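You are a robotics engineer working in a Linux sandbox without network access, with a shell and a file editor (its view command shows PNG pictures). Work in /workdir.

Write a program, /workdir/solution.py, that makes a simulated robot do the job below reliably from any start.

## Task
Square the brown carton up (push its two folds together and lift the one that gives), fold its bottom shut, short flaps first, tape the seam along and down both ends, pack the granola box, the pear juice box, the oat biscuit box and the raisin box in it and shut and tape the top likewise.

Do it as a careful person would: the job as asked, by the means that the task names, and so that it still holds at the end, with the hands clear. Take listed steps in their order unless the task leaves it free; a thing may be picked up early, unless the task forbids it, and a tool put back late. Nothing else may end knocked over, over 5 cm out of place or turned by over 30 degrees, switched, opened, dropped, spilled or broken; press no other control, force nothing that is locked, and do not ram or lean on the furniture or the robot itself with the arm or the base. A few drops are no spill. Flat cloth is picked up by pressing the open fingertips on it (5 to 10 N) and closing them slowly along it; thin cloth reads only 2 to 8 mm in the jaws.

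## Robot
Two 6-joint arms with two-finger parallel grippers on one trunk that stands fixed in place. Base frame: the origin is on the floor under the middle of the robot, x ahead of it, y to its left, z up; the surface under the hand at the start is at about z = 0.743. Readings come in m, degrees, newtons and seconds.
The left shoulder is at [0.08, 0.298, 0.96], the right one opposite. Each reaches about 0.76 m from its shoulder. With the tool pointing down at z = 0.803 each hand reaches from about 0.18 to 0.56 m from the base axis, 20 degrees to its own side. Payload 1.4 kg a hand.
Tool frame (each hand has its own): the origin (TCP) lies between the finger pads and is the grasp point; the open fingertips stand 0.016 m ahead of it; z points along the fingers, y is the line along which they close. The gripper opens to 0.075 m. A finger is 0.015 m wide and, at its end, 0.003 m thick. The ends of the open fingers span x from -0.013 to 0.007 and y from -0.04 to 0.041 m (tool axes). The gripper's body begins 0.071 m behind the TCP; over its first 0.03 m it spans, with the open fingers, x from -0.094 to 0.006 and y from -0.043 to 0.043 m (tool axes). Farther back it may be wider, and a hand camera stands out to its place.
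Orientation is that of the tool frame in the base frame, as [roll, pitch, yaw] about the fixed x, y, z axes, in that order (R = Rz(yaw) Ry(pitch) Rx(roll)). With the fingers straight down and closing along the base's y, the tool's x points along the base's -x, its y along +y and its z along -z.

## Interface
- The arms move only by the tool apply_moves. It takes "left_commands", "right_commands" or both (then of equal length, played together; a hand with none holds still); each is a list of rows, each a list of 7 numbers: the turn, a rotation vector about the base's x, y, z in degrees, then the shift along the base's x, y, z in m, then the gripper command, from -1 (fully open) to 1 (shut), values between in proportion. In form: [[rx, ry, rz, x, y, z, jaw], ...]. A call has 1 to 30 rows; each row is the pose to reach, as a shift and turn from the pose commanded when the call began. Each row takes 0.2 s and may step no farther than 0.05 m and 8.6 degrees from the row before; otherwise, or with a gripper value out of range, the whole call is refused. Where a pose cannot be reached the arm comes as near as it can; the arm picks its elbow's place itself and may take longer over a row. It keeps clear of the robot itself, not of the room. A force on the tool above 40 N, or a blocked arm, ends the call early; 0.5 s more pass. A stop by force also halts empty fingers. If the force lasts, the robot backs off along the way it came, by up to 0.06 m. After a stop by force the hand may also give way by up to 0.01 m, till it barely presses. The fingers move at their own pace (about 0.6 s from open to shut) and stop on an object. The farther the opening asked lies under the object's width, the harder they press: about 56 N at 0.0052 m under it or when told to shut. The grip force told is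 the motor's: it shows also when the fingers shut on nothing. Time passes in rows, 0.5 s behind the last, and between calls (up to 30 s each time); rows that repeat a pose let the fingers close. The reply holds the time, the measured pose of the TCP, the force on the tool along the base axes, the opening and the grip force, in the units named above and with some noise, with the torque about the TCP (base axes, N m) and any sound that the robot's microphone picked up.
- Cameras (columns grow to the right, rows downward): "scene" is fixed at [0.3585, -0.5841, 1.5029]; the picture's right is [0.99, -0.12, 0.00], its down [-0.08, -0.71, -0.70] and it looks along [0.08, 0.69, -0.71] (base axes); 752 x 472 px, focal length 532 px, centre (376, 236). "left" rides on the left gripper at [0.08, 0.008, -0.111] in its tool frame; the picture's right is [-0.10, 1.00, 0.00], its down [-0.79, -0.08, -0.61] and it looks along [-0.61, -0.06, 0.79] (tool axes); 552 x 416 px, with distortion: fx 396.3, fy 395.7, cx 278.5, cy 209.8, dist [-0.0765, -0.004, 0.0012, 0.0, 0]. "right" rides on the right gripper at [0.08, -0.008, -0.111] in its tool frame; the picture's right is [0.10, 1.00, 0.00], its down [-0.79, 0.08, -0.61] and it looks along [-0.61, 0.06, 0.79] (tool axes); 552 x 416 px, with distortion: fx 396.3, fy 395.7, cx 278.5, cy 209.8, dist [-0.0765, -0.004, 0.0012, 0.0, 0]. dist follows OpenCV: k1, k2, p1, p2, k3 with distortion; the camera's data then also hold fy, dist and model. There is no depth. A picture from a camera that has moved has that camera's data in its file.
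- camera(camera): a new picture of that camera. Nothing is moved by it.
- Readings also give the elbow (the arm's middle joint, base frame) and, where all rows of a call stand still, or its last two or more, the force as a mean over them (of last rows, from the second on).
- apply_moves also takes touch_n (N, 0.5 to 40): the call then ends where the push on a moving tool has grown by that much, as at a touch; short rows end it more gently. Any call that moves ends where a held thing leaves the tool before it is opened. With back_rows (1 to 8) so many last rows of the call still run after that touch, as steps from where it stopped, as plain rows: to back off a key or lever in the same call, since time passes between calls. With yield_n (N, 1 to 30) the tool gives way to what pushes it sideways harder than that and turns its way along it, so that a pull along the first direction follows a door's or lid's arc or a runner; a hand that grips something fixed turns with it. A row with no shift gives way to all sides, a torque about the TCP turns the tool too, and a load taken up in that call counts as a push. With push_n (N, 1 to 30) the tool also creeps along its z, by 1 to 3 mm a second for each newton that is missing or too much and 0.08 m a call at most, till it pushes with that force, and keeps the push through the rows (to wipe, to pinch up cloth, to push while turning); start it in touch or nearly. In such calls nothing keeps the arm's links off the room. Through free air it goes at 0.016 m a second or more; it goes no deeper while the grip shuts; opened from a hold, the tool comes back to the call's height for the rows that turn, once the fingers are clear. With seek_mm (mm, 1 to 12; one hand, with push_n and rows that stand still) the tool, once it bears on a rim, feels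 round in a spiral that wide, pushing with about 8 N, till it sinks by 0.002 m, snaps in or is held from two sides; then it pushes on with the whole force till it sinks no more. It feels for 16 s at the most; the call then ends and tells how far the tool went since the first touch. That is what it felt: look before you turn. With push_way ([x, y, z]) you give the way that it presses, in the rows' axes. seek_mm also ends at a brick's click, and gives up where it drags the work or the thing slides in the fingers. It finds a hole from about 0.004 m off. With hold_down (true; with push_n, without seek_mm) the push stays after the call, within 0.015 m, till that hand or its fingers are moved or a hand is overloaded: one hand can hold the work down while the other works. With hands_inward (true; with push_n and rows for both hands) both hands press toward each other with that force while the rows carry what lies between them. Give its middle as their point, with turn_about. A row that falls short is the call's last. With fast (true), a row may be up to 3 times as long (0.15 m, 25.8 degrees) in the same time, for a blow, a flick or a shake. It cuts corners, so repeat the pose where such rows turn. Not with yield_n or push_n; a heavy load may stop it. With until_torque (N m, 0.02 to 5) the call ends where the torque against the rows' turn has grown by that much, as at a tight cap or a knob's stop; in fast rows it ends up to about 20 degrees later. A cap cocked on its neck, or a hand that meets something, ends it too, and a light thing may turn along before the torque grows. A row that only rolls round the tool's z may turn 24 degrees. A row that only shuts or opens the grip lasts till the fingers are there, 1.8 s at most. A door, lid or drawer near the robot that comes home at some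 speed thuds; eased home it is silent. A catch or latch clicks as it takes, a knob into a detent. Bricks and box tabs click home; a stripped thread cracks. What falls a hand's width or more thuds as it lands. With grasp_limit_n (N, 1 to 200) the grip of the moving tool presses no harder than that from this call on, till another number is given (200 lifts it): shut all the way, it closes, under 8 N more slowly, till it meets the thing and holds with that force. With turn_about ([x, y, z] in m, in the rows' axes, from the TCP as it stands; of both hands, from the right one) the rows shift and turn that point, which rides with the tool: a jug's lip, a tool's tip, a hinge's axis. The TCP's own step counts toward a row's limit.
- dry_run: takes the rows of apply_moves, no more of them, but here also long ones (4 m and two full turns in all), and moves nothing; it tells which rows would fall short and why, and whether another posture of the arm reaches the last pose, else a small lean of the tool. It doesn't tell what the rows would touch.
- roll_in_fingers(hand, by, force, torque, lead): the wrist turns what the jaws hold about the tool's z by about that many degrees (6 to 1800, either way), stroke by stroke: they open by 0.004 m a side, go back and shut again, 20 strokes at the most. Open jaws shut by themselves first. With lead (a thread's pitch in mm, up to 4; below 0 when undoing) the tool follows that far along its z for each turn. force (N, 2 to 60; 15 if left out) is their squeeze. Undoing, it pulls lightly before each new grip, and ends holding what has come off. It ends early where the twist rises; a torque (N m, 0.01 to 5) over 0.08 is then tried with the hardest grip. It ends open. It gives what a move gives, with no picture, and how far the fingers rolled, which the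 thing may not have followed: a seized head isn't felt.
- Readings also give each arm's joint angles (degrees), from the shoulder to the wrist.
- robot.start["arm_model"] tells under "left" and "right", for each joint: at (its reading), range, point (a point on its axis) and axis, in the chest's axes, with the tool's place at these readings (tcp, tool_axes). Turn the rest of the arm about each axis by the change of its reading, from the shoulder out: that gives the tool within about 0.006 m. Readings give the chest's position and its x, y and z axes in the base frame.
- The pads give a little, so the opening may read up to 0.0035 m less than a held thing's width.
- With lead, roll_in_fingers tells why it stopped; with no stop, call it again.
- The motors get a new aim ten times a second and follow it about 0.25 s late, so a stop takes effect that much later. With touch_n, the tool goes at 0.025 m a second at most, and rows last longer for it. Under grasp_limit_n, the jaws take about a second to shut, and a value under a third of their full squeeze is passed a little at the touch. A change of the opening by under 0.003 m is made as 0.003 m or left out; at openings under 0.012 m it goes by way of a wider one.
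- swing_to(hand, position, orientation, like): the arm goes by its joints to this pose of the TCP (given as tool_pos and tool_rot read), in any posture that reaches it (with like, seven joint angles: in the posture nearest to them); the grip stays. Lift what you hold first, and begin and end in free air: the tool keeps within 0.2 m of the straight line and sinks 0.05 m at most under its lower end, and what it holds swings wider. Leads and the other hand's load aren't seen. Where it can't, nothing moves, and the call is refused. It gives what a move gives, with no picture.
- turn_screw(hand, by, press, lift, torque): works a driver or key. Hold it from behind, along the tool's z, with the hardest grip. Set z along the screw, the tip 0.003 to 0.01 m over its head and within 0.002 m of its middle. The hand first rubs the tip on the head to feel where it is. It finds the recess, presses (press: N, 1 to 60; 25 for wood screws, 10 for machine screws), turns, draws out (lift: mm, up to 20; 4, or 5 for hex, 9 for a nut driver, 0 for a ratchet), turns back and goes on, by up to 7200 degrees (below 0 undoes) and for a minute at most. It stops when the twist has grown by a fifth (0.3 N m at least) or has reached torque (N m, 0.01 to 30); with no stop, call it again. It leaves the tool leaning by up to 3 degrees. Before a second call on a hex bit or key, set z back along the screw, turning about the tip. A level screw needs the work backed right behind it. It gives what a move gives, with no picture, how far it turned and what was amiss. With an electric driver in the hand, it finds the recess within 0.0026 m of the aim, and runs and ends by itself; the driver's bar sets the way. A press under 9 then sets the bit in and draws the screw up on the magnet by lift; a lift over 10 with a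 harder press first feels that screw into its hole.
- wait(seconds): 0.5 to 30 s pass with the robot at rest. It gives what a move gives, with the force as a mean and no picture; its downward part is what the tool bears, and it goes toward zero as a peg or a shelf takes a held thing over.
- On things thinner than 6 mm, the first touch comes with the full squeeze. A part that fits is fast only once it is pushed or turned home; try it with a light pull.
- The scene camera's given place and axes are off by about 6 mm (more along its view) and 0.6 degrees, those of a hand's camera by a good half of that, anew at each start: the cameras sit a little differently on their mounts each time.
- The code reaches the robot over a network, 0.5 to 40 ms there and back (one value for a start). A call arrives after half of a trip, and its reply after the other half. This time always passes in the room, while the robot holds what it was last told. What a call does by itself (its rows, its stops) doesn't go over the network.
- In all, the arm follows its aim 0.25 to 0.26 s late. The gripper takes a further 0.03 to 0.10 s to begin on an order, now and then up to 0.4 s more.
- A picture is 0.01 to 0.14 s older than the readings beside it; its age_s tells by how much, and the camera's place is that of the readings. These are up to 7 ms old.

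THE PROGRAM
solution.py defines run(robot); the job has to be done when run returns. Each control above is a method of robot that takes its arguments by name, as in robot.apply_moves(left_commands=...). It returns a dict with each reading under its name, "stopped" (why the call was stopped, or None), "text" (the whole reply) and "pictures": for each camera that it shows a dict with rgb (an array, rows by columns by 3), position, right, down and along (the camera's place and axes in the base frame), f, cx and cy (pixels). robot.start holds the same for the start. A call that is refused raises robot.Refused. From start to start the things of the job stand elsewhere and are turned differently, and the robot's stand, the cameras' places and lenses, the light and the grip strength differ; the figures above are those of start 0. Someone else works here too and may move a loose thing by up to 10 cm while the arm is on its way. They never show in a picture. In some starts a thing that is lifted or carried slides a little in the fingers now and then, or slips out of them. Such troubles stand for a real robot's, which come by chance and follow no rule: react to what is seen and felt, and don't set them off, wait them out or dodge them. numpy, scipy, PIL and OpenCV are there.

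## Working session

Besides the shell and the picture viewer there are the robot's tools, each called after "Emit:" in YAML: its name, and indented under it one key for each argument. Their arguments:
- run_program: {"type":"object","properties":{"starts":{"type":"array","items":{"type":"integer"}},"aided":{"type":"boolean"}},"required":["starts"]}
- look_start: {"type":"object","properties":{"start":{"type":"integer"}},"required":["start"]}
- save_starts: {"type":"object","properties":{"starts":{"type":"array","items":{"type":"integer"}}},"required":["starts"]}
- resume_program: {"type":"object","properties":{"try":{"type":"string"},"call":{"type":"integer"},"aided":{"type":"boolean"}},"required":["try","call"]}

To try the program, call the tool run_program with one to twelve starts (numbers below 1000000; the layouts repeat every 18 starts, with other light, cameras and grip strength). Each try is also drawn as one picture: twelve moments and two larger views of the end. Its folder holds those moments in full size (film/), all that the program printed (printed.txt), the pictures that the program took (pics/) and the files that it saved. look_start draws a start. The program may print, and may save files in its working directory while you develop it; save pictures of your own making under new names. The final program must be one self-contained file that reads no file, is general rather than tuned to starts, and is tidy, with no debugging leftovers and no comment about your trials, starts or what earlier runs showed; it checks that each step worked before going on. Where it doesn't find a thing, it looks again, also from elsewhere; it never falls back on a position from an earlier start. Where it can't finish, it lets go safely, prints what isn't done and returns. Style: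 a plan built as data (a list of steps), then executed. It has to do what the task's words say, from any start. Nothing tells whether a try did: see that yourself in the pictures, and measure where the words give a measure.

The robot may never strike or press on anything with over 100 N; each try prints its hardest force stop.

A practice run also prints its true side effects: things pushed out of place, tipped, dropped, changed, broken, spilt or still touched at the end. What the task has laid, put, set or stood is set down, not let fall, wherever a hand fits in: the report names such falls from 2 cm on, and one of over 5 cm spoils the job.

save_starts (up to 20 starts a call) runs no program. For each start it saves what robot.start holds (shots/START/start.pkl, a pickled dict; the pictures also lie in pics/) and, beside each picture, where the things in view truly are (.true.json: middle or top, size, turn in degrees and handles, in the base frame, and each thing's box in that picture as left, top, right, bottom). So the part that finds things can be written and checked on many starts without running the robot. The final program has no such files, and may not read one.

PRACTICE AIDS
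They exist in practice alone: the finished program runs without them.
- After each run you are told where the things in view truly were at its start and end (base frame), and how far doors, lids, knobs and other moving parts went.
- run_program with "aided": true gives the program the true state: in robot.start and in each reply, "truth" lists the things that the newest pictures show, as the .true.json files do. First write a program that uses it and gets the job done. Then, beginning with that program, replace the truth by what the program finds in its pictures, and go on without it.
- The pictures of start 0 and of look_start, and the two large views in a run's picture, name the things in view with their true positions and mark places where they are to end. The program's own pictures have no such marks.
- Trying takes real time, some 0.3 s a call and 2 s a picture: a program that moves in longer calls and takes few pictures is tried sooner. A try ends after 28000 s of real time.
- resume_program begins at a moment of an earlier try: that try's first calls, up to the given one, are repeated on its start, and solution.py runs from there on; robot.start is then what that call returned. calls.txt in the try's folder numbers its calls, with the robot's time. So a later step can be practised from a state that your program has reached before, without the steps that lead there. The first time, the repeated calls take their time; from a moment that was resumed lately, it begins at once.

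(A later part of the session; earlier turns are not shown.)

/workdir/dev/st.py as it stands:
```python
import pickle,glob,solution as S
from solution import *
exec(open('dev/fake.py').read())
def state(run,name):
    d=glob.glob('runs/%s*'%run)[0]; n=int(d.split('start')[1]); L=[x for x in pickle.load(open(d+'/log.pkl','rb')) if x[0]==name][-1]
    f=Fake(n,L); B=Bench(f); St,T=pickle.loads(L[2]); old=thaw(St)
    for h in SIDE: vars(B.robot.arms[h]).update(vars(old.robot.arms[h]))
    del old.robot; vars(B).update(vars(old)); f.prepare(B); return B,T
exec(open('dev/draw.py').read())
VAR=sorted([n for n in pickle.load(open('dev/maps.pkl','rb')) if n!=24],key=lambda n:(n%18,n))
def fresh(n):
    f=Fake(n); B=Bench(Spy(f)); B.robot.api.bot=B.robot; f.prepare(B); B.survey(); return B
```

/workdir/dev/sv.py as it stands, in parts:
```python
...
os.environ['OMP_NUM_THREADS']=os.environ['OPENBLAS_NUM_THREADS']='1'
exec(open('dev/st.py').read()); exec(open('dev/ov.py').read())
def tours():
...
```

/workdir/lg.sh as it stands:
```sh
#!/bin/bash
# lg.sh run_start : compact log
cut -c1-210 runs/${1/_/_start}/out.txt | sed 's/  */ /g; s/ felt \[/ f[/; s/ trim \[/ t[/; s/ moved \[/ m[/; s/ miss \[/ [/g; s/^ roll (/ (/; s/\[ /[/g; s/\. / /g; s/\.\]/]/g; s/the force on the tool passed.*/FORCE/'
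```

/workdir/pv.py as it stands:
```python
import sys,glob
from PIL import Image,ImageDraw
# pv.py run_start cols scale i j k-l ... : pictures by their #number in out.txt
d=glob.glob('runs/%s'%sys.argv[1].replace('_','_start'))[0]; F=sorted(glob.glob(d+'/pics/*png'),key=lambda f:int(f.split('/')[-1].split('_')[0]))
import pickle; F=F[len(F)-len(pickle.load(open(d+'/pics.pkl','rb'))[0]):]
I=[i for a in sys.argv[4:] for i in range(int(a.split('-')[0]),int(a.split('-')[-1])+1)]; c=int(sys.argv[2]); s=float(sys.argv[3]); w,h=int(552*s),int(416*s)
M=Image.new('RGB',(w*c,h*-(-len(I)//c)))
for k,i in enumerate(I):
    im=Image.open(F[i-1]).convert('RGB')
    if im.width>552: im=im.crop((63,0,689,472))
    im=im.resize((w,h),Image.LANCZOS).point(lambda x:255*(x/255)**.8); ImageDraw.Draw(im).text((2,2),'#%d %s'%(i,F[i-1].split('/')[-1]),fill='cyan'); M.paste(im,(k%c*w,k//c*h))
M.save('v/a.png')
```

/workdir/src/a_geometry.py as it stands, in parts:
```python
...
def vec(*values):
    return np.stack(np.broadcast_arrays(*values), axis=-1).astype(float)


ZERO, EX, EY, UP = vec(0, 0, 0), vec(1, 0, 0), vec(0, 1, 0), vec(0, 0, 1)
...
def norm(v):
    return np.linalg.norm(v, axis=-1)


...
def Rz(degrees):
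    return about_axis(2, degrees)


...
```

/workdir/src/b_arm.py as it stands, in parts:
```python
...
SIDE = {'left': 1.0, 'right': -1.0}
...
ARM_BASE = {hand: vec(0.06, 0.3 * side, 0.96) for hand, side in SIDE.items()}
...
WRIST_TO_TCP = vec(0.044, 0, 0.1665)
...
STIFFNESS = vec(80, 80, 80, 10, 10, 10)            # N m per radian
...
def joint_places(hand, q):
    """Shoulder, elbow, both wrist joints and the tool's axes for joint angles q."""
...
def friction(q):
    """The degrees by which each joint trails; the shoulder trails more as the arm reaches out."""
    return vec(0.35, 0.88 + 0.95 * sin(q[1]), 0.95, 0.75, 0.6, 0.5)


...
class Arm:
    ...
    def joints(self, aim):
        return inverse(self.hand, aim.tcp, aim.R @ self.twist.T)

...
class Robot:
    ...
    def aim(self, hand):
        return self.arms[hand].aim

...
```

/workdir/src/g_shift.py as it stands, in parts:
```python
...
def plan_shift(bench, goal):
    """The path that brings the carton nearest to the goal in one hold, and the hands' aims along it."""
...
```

View /workdir/v/a.png

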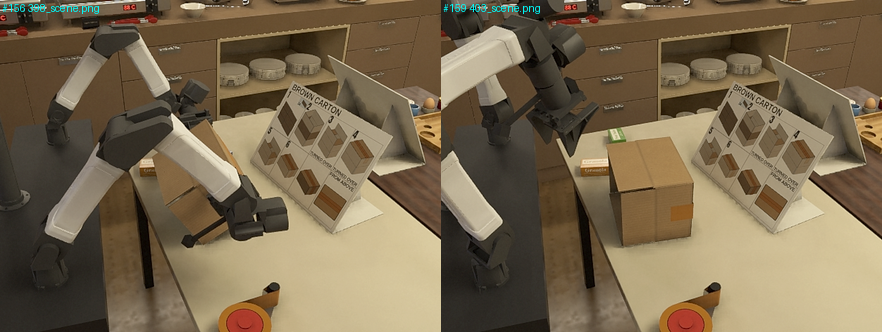

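Emit:
run_program:
  starts: [4,3,9]
  aided: true

```text
start 4: the program ran to its end; ended at 212 s after 112 calls; force stops 0; side effects: none; picture: runs/087_start4/film.png
truly, at the start (base frame, m): granola box middle [0.441, -0.017, 0.75], turned -67.0 degrees; brown carton inside top [0.462, -0.29, 0.82], turned -80.0 degrees; pear juice box middle [0.522, 0.103, 0.75], turned -131.0 degrees; oat biscuit box middle [0.594, -0.067, 0.747], turned 130.0 degrees; raisin box middle [0.649, 0.049, 0.744], turned -95.0 degrees; brown carton left bottom flap middle [0.411, -0.264, 0.741], turned to 0.0 degrees (shut 90.0, open 0.0); brown carton front bottom flap middle [0.413, -0.299, 0.734], turned to 0.0 degrees (shut 90.0, open 0.0); brown carton left wall middle [0.499, -0.248, 0.741], turned to 2.0 degrees (shut 90.0, open 0.0); brown carton back bottom flap middle [0.443, -0.466, 0.744], turned to 0.0 degrees (shut 90.0, open 0.0); brown carton left top flap middle [0.588, -0.232, 0.741], turned to 0.0 degrees (shut 90.0, open 0.0); brown carton front top flap middle [0.598, -0.265, 0.734], turned to 0.0 degrees (shut 90.0, open 0.0); brown carton right bottom flap middle [0.453, -0.5, 0.737], turned to -0.0 degrees (shut 90.0, open 0.0); brown carton back wall middle [0.536, -0.449, 0.744], turned to 178.0 degrees (shut 90.0, open 0.0); brown carton right wall middle [0.542, -0.484, 0.737], turned to 2.0 degrees (shut 90.0, open 0.0); brown carton back top flap middle [0.628, -0.433, 0.744], turned to 0.0 degrees (shut 90.0, open 0.0); brown carton right top flap middle [0.63, -0.468, 0.737], turned to -0.0 degrees (shut 90.0, open 0.0)
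truly, at the end (base frame, m): brown carton middle [0.389, -0.104, 0.734], turned -92.0 degrees; granola box middle [0.473, 0.233, 0.75], turned -9.0 degrees; pear juice box middle [0.598, 0.211, 0.75], turned 170.0 degrees; oat biscuit box middle [0.594, -0.067, 0.747], turned 130.0 degrees; raisin box middle [0.649, 0.049, 0.744], turned -95.0 degrees; brown carton back bottom flap middle [0.295, -0.102, 0.907], turned to 0.0 degrees (shut 90.0, open 0.0); brown carton back wall middle [0.389, -0.105, 0.907], turned to 90.3 degrees (shut 90.0, open 0.0); brown carton right bottom flap middle [0.296, -0.224, 0.82], turned to -0.0 degrees (shut 90.0, open 0.0); brown carton right wall middle [0.385, -0.226, 0.821], turned to 89.7 degrees (shut 90.0, open 0.0); brown carton back top flap middle [0.483, -0.107, 0.907], turned to 0.1 degrees (shut 90.0, open 0.0); brown carton left bottom flap middle [0.302, 0.02, 0.821], turned to 0.0 degrees (shut 90.0, open 0.0); brown carton right top flap middle [0.475, -0.229, 0.82], turned to -0.1 degrees (shut 90.0, open 0.0); brown carton front bottom flap middle [0.295, -0.101, 0.734], turned to 0.0 degrees (shut 90.0, open 0.0); brown carton left wall middle [0.392, 0.017, 0.821], turned to 89.7 degrees (shut 90.0, open 0.0); brown carton left top flap middle [0.482, 0.015, 0.821], turned to 0.0 degrees (shut 90.0, open 0.0); brown carton front top flap middle [0.483, -0.107, 0.734], turned to 0.0 degrees (shut 90.0, open 0.0)
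truly, parts that move: brown carton left bottom flap turns from 90 (shut) to 0 (open) degrees: 0 at the start, 0 to 0 on the way, 0 at the end; brown carton front bottom flap turns from 90 (shut) to 0 (open) degrees: 0 at the start, 0 to 0 on the way, 0 at the end; brown carton left wall turns from 90 (shut) to 0 (open) degrees: 2 at the start, 2 to 135 on the way, 89.7 at the end; brown carton back bottom flap turns from 90 (shut) to 0 (open) degrees: 0 at the start, 0 to 0 on the way, 0 at the end; brown carton left top flap turns from 90 (shut) to 0 (open) degrees: 0 at the start, 0 to 0 on the way, 0 at the end; brown carton front top flap turns from 90 (shut) to 0 (open) degrees: 0 at the start, 0 to 0 on the way, 0 at the end; brown carton right bottom flap turns from 90 (shut) to 0 (open) degrees: -0 at the start, -0 to -0 on the way, -0 at the end; brown carton back wall turns from 90 (shut) to 0 (open) degrees: 178 at the start, 45 to 178 on the way, 90.3 at the end

start 3: the program ran to its end; ended at 249 s after 146 calls; force stops 0; side effects: none; picture: runs/087_start3/film.png
truly, at the start (base frame, m): brown carton middle [0.467, -0.284, 0.746], turned -100.0 degrees; granola box middle [0.412, -0.008, 0.762], turned 172.0 degrees; brown carton inside top [0.423, -0.276, 0.832], turned -100.0 degrees; pear juice box middle [0.474, 0.119, 0.762], turned -103.0 degrees; oat biscuit box middle [0.646, -0.093, 0.759], turned 170.0 degrees; raisin box middle [0.539, -0.097, 0.756], turned -91.0 degrees; brown carton left bottom flap middle [0.384, -0.234, 0.753], turned to 0.0 degrees (shut 90.0, open 0.0); brown carton front bottom flap middle [0.374, -0.268, 0.746], turned to 0.0 degrees (shut 90.0, open 0.0); brown carton left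 wall middle [0.473, -0.249, 0.753], turned to 2.0 degrees (shut 90.0, open 0.0); brown carton back bottom flap middle [0.345, -0.435, 0.755], turned to 0.0 degrees (shut 90.0, open 0.0); brown carton right bottom flap middle [0.343, -0.471, 0.749], turned to -0.0 degrees (shut 90.0, open 0.0); brown carton back wall middle [0.438, -0.451, 0.755], turned to 178.0 degrees (shut 90.0, open 0.0); brown carton left top flap middle [0.561, -0.265, 0.753], turned to 0.0 degrees (shut 90.0, open 0.0); brown carton front top flap middle [0.559, -0.3, 0.746], turned to 0.0 degrees (shut 90.0, open 0.0); brown carton right wall middle [0.431, -0.486, 0.749], turned to 2.0 degrees (shut 90.0, open 0.0); brown carton back top flap middle [0.53, -0.468, 0.755], turned to 0.0 degrees (shut 90.0, open 0.0)
truly, at the end (base frame, m): brown carton middle [0.5, -0.177, 0.746], turned -104.0 degrees; granola box middle [0.584, 0.151, 0.762], turned 162.0 degrees; brown carton inside top [0.457, -0.166, 0.832], turned -104.0 degrees; pear juice box middle [0.474, 0.119, 0.762], turned -103.0 degrees; oat biscuit box middle [0.401, 0.19, 0.759], turned -110.0 degrees; raisin box middle [0.553, 0.004, 0.756], turned -88.0 degrees; brown carton back bottom flap middle [0.409, -0.154, 0.919], turned to 0.0 degrees (shut 90.0, open 0.0); brown carton right bottom flap middle [0.384, -0.274, 0.832], turned to 0.0 degrees (shut 90.0, open 0.0); brown carton back wall middle [0.5, -0.176, 0.919], turned to 89.9 degrees (shut 90.0, open 0.0); brown carton right wall middle [0.471, -0.295, 0.833], turned to 90.1 degrees (shut 90.0, open 0.0); brown carton back top flap middle [0.591, -0.198, 0.919], turned to 0.0 degrees (shut 90.0, open 0.0); brown carton left bottom flap middle [0.441, -0.037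, 0.833], turned to -0.0 degrees (shut 90.0, open 0.0); brown carton front bottom flap middle [0.409, -0.155, 0.746], turned to 0.0 degrees (shut 90.0, open 0.0); brown carton right top flap middle [0.559, -0.316, 0.832], turned to 0.0 degrees (shut 90.0, open 0.0); brown carton left wall middle [0.529, -0.058, 0.833], turned to 90.1 degrees (shut 90.0, open 0.0)
truly, parts that move: brown carton left bottom flap turns from 90 (shut) to 0 (open) degrees: 0 at the start, 0 to 0 on the way, -0 at the end; brown carton front bottom flap turns from 90 (shut) to 0 (open) degrees: 0 at the start, 0 to 0 on the way, 0 at the end; brown carton left wall turns from 90 (shut) to 0 (open) degrees: 2 at the start, 2 to 135 on the way, 90.1 at the end; brown carton back bottom flap turns from 90 (shut) to 0 (open) degrees: 0 at the start, 0 to 0 on the way, 0 at the end; brown carton right bottom flap turns from 90 (shut) to 0 (open) degrees: -0 at the start, -0 to -0 on the way, 0 at the end; brown carton back wall turns from 90 (shut) to 0 (open) degrees: 178 at the start, 45 to 178 on the way, 89.9 at the end; brown carton left top flap turns from 90 (shut) to 0 (open) degrees: 0 at the start, 0 to 0 on the way, 0 at the end; brown carton front top flap turns from 90 (shut) to 0 (open) degrees: 0 at the start, 0 to 0.1 on the way, 0.1 at the end

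start 9: the program ran to its end; ended at 221 s after 128 calls; force stops 1, the hardest at 40 N; side effects: none; picture: runs/087_start9/film.png
truly, at the start (base frame, m): brown carton middle [0.365, -0.075, 0.733], turned 9.0 degrees; granola box middle [0.4, 0.212, 0.749], turned 151.0 degrees; brown carton inside top [0.371, -0.119, 0.819], turned 9.0 degrees; pear juice box middle [0.235, 0.341, 0.749], turned -132.0 degrees; oat biscuit box middle [0.328, 0.377, 0.746], turned 97.0 degrees; raisin box middle [0.472, 0.366, 0.743], turned -48.0 degrees; brown carton left wall middle [0.33, -0.08, 0.74], turned to 2.0 degrees (shut 90.0, open 0.0); brown carton left top flap middle [0.316, 0.009, 0.74], turned to 0.0 degrees (shut 90.0, open 0.0); brown carton left bottom flap middle [0.343, -0.169, 0.74], turned to 0.0 degrees (shut 90.0, open 0.0); brown carton front top flap middle [0.351, 0.018, 0.733], turned to 0.0 degrees (shut 90.0, open 0.0); brown carton front bottom flap middle [0.379, -0.167, 0.733], turned to 0.0 degrees (shut 90.0, open 0.0); brown carton back wall middle [0.533, -0.049, 0.742], turned to 178.0 degrees (shut 90.0, open 0.0); brown carton back top flap middle [0.519, 0.044, 0.742], turned to 0.0 degrees (shut 90.0, open 0.0); brown carton back bottom flap middle [0.547, -0.142, 0.742], turned to 0.0 degrees (shut 90.0, open 0.0); brown carton right top flap middle [0.554, 0.045, 0.736], turned to -0.0 degrees (shut 90.0, open 0.0); brown carton right bottom flap middle [0.581, -0.133, 0.736], turned to 0.0 degrees (shut 90.0, open 0.0)
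truly, at the end (base frame, m): brown carton middle [0.383, 0.061, 0.733], turned -90.0 degrees; granola box middle [0.425, 0.267, 0.749], turned 146.0 degrees; pear juice box middle [0.235, 0.341, 0.749], turned -132.0 degrees; oat biscuit box middle [0.328, 0.377, 0.746], turned 97.0 degrees; raisin box middle [0.472, 0.366, 0.743], turned -48.0 degrees; brown carton back bottom flap middle [0.289, 0.029, 0.903], turned to -0.0 degrees (shut 90.0, open 0.0); brown carton left bottom flap middle [0.292, 0.167, 0.818], turned to 0.0 degrees (shut 90.0, open 0.0); brown carton back wall middle [0.383, 0.03, 0.903], turned to 100.8 degrees (shut 90.0, open 0.0); brown carton right bottom flap middle [0.294, -0.077, 0.818], turned to 0.1 degrees (shut 90.0, open 0.0); brown carton left wall middle [0.382, 0.167, 0.818], turned to 79.2 degrees (shut 90.0, open 0.0); brown carton right wall middle [0.384, -0.076, 0.818], turned to 79.2 degrees (shut 90.0, open 0.0); brown carton back top flap middle [0.477, 0.03, 0.903], turned to 0.4 degrees (shut 90.0, open 0.0); brown carton left top flap middle [0.472, 0.168, 0.818], turned to 0.0 degrees (shut 90.0, open 0.0); brown carton front bottom flap middle [0.289, 0.061, 0.733], turned to 0.2 degrees (shut 90.0, open 0.0); brown carton right top flap middle [0.474, -0.076, 0.818], turned to -0.1 degrees (shut 90.0, open 0.0); brown carton front top flap middle [0.476, 0.062, 0.733], turned to 0.2 degrees (shut 90.0, open 0.0)
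truly, parts that move: brown carton left wall turns from 90 (shut) to 0 (open) degrees: 2 at the start, 2 to 129.9 on the way, 79.2 at the end; brown carton left top flap turns from 90 (shut) to 0 (open) degrees: 0 at the start, 0 to 0 on the way, 0 at the end; brown carton left bottom flap turns from 90 (shut) to 0 (open) degrees: 0 at the start, 0 to 0 on the way, 0 at the end; brown carton front top flap turns from 90 (shut) to 0 (open) degrees: 0 at the start, 0 to 0.2 on the way, 0.2 at the end; brown carton front bottom flap turns from 90 (shut) to 0 (open) degrees: 0 at the start, 0 to 0.2 on the way, 0.2 at the end; brown carton back wall turns from 90 (shut) to 0 (open) degrees: 178 at the start, 50.1 to 178 on the way, 100.8 at the end; brown carton back top flap turns from 90 (shut) to 0 (open) degrees: 0 at the start, 0 to 1.6 on the way, 0.4 at the end; brown carton back bottom flap turns from 90 (shut) to 0 (open) degrees: 0 at the start, 0 to 0 on the way, -0 at the end
```

```bash
cd /workdir && for r in 4 3 9; do echo "## $r"; ./lg.sh 087_$r | grep "landed\|closed\|pressed\|raised\|springs\|!!\|no give\|plan_shift" | cut -c1-140; done
```

```text
## 4
 > plan_shift (0.52 -0.37 10) -> (0.39 -0.32 0)
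 landed #23 l [5 230 12] F [3 -6 -8] | r [-3 -237 4] F [1 1 -6] span 467 true [1 9 5] 0 2.0
 closed #25 l [0 200 22] F [0 -7 -3] | r [2 -196 6] F [-0 7 -2] span 397 true [1 7 5] 1 2.0
 pressed #27 l [-42 102 128] F [-1 -1 1] | r [-41 -46 76] F [-0 2 -0] span 157 true [-6 65 5] -3 2.0
 raised #29 l [-8 157 65] F [0 2 -1] | r [-22 -114 90] F [0 1 -3] span 272 true [-6 65 5] -3 2.0
square the carton up: the carton springs back
 landed #37 l [2 231 10] F [4 -5 -7] | r [-2 -235 3] F [1 1 -5] span 466 true [-0 10 5] 1 2.0
 closed #39 l [-1 202 15] F [0 -7 -3] | r [1 -197 5] F [-0 7 -1] span 399 true [-1 7 5] 1 2.0
 pressed #41 l [-2 197 19] F [-1 -26 -0] | r [-4 -188 19] F [-1 28 -3] span 384 true [-3 8 13] 1 7.1
 raised #43 l [-3 203 14] F [0 -9 -3] | r [-0 -165 96] F [-1 8 -6] span 377 true [-2 23 52] 1 36.0
## 3
 !! 89.8 apply_moves ['left hand out of reach, approached as far as the arm can: row 1 (row 1: the arm is stretched; short by 0.0 m and 7.0 
 landed #36 l [1 234 24] F [7 -9 -9] | r [-5 -228 24] F [2 0 -9] span 462 true [2 9 12] 1 2.0
 closed #38 l [-22 175 46] F [0 -1 0] | r [-3 -165 30] F [0 1 0] span 340 true [2 23 12] -0 2.0
 pressed #40 l [-94 74 112] F [-0 -1 1] | r [-30 -46 70] F [0 1 0] span 143 true [6 33 12] -5 2.0
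 raised #42 l [-23 150 70] F [0 1 -1] | r [-16 -115 92] F [0 1 -4] span 266 true [6 33 12] -5 2.0
square the carton up: the carton springs back
 landed #52 l [-0 236 21] F [7 -6 -7] | r [-1 -235 13] F [2 1 -7] span 471 true [1 9 12] 0 2.0
 closed #54 l [-6 196 31] F [0 -6 -1] | r [3 -197 14] F [-0 7 -1] span 393 true [0 -0 12] 2 2.0
 pressed #56 l [-13 184 33] F [-2 -25 1] | r [2 -188 17] F [-2 28 -3] span 372 true [-2 1 13] 2 2.7
 raised #58 l [-10 196 29] F [1 -8 -1] | r [6 -169 98] F [-1 9 -6] span 371 true [0 15 55] 3 32.6
## 9
 > plan_shift (0.45 -0.07 99) -> (0.39 -0.11 0)
 !! 39.8 apply_moves ['stopped in row 19 (right hand): FORCE
 > plan_shift (0.42 -0.10 33) -> (0.40 -0.13 0)
 > plan_shift (0.41 -0.14 -1) -> (0.39 -0.16 0)
 landed #25 l [-2 235 6] F [6 -10 -12] | r [-2 -234 6] F [1 1 -6] span 469 true [2 6 7] -0 2.0
 closed #27 l [-5 185 24] F [-0 -0 2] | r [-8 -176 13] F [-0 2 -0] span 362 true [1 24 7] -1 2.0
 pressed #29 l [-31 116 84] F [-0 -1 1] | r [-45 -80 69] F [-0 2 -0] span 197 true [0 34 7] -1 2.0
 raised #31 l [1 166 42] F [-0 2 0] | r [-22 -126 97] F [0 0 -2] span 298 true [0 34 7] -1 2.0
square the carton up: the carton springs back
 landed #41 l [-3 234 5] F [6 -10 -11] | r [-2 -233 5] F [1 1 -4] span 467 true [2 7 7] 0 2.0
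 closed #43 l [-1 200 12] F [0 -6 -1] | r [-2 -195 9] F [-0 6 -2] span 395 true [2 5 7] 1 2.0
 pressed #45 l [-0 195 16] F [-2 -24 2] | r [-2 -188 22] F [-1 27 -4] span 383 true [1 6 13] 1 5.9
 raised #47 l [-4 201 10] F [0 -7 -0] | r [4 -165 98] F [-1 8 -8] span 376 true [3 21 54] 2 35.5
```

```bash
cd /workdir && grep -n "39\.\|38\.\|37\." runs/087_start9/calls.txt | head -5; grep -h "passed its limit" runs/08*/out.txt | cut -c1-70; cat > /tmp/t.py <<'E'
exec(open('dev/st.py').read())
def jac(h,q):
    s,e,w,k,R=joint_places(h,q); at=k+R@WRIST_TO_TCP; ac=Rz(q[0])[:,1]
    ax=np.array([UP,ac,ac,ac,R@Rz(-q[5])[:,0],R[:,2]]); pl=np.array([ARM_BASE[h],s,e,w,k,k])
    return np.c_[np.cross(ax,at-pl),ax]
def phantom(h,q):
    M=np.linalg.inv(jac(h,q))[:3]*np.radians(friction(q))*STIFFNESS
    return max(norm(M@np.array(s)) for s in itertools.product((-1,1),repeat=6))
B,T=state('087_start9','fail1')
for h in SIDE: q=B.robot.arms[h].q; print(h,q.round(),phantom(h,q),B.robot.aim(h).p)
B,T=state('087_start9','survey')
st,path=plan_shift(B,replace(B.carton,place=vec(.39,-.11,B.z),yaw=0.))
for s in st:
    print(*['%s %s %.0f %s z %s|'%(h[0],B.robot.arms[h].joints(s[h])[0].round(),phantom(h,B.robot.arms[h].joints(s[h])[0]),s[h].p[:2],s[h].R[:,2].round(1)) for h in SIDE])
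E
python3 /tmp/t.py 2>&1 | tail -12 || true
```

```text
25:25 39.8 s apply_moves
   !! 53.8 apply_moves ['stopped in row 12 (left hand): the force on t
square the carton up: the arms stopped short: stopped in row 12 (left 
   !! 74.5 apply_moves ['stopped in row 12 (left hand): the force on t
square the carton up: the arms stopped short: stopped in row 12 (left 
   !! 207.8 apply_moves ['stopped in row 2 (left hand): the force on t
square the carton up: the arms stopped short: stopped in row 2 (left h
stopped in row 12 (left hand): the force on the tool passed its limit 
stopped in row 2 (left hand): the force on the tool passed its limit a
   !! 39.2 apply_moves ['stopped in row 21 (right hand): the force on 
square the carton up: the arms stopped short: stopped in row 21 (right
   !! 39.8 apply_moves ['stopped in row 19 (right hand): the force on 
square the carton up: the arms stopped short: stopped in row 19 (right
left [-40.  58.  78.   6. -11.  31.] 19.16742885649085 [ 0.533 -0.029  0.762]
right [ 10.  33. 129.  25. -16.  78.] 12.755892673250129 [ 0.301 -0.166  0.749]
  > plan_shift (0.45 -0.07 99) -> (0.39 -0.11 0)
l [-42.  40. 114.  -0. -31. -42.] 14 [0.425 0.066] z [ 0.6  0.1 -0.8]| r [  7.  75.  44.  75. -16.  -4.] 39 [ 0.468 -0.202] z [-0.2  0.3 -0.9]|
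l [-38.  44. 108.  -6. -23. -16.] 14 [0.469 0.052] z [ 0.6 -0.  -0.8]| r [  5.  57.  83.  55. -16.  18.] 18 [ 0.396 -0.209] z [-0.2  0.3 -0.9]|
l [-38.  51.  96.  -4. -14.   6.] 16 [0.506 0.014] z [ 0.6 -0.2 -0.8]| r [  5.  45. 109.  41. -18.  42.] 14 [ 0.33  -0.192] z [-0.2  0.3 -0.9]|
l [-40.  58.  82.   1.  -7.  25.] 18 [ 0.527 -0.043] z [ 0.5 -0.3 -0.8]| r [ 11.  37. 127.  28. -20.  72.] 13 [ 0.281 -0.156] z [-0.2  0.3 -0.9]|
l [-44.  65.  68.   8.  -1.  44.] 23 [ 0.526 -0.11 ] z [ 0.4 -0.4 -0.8]| r [ 22.  31. 138.  18. -23. 107.] 13 [ 0.255 -0.11 ] z [-0.2  0.3 -0.9]|
```

```bash
cd /workdir && python3 pv.py 087_3 2 1 35 37
```

```text
(no output)
```

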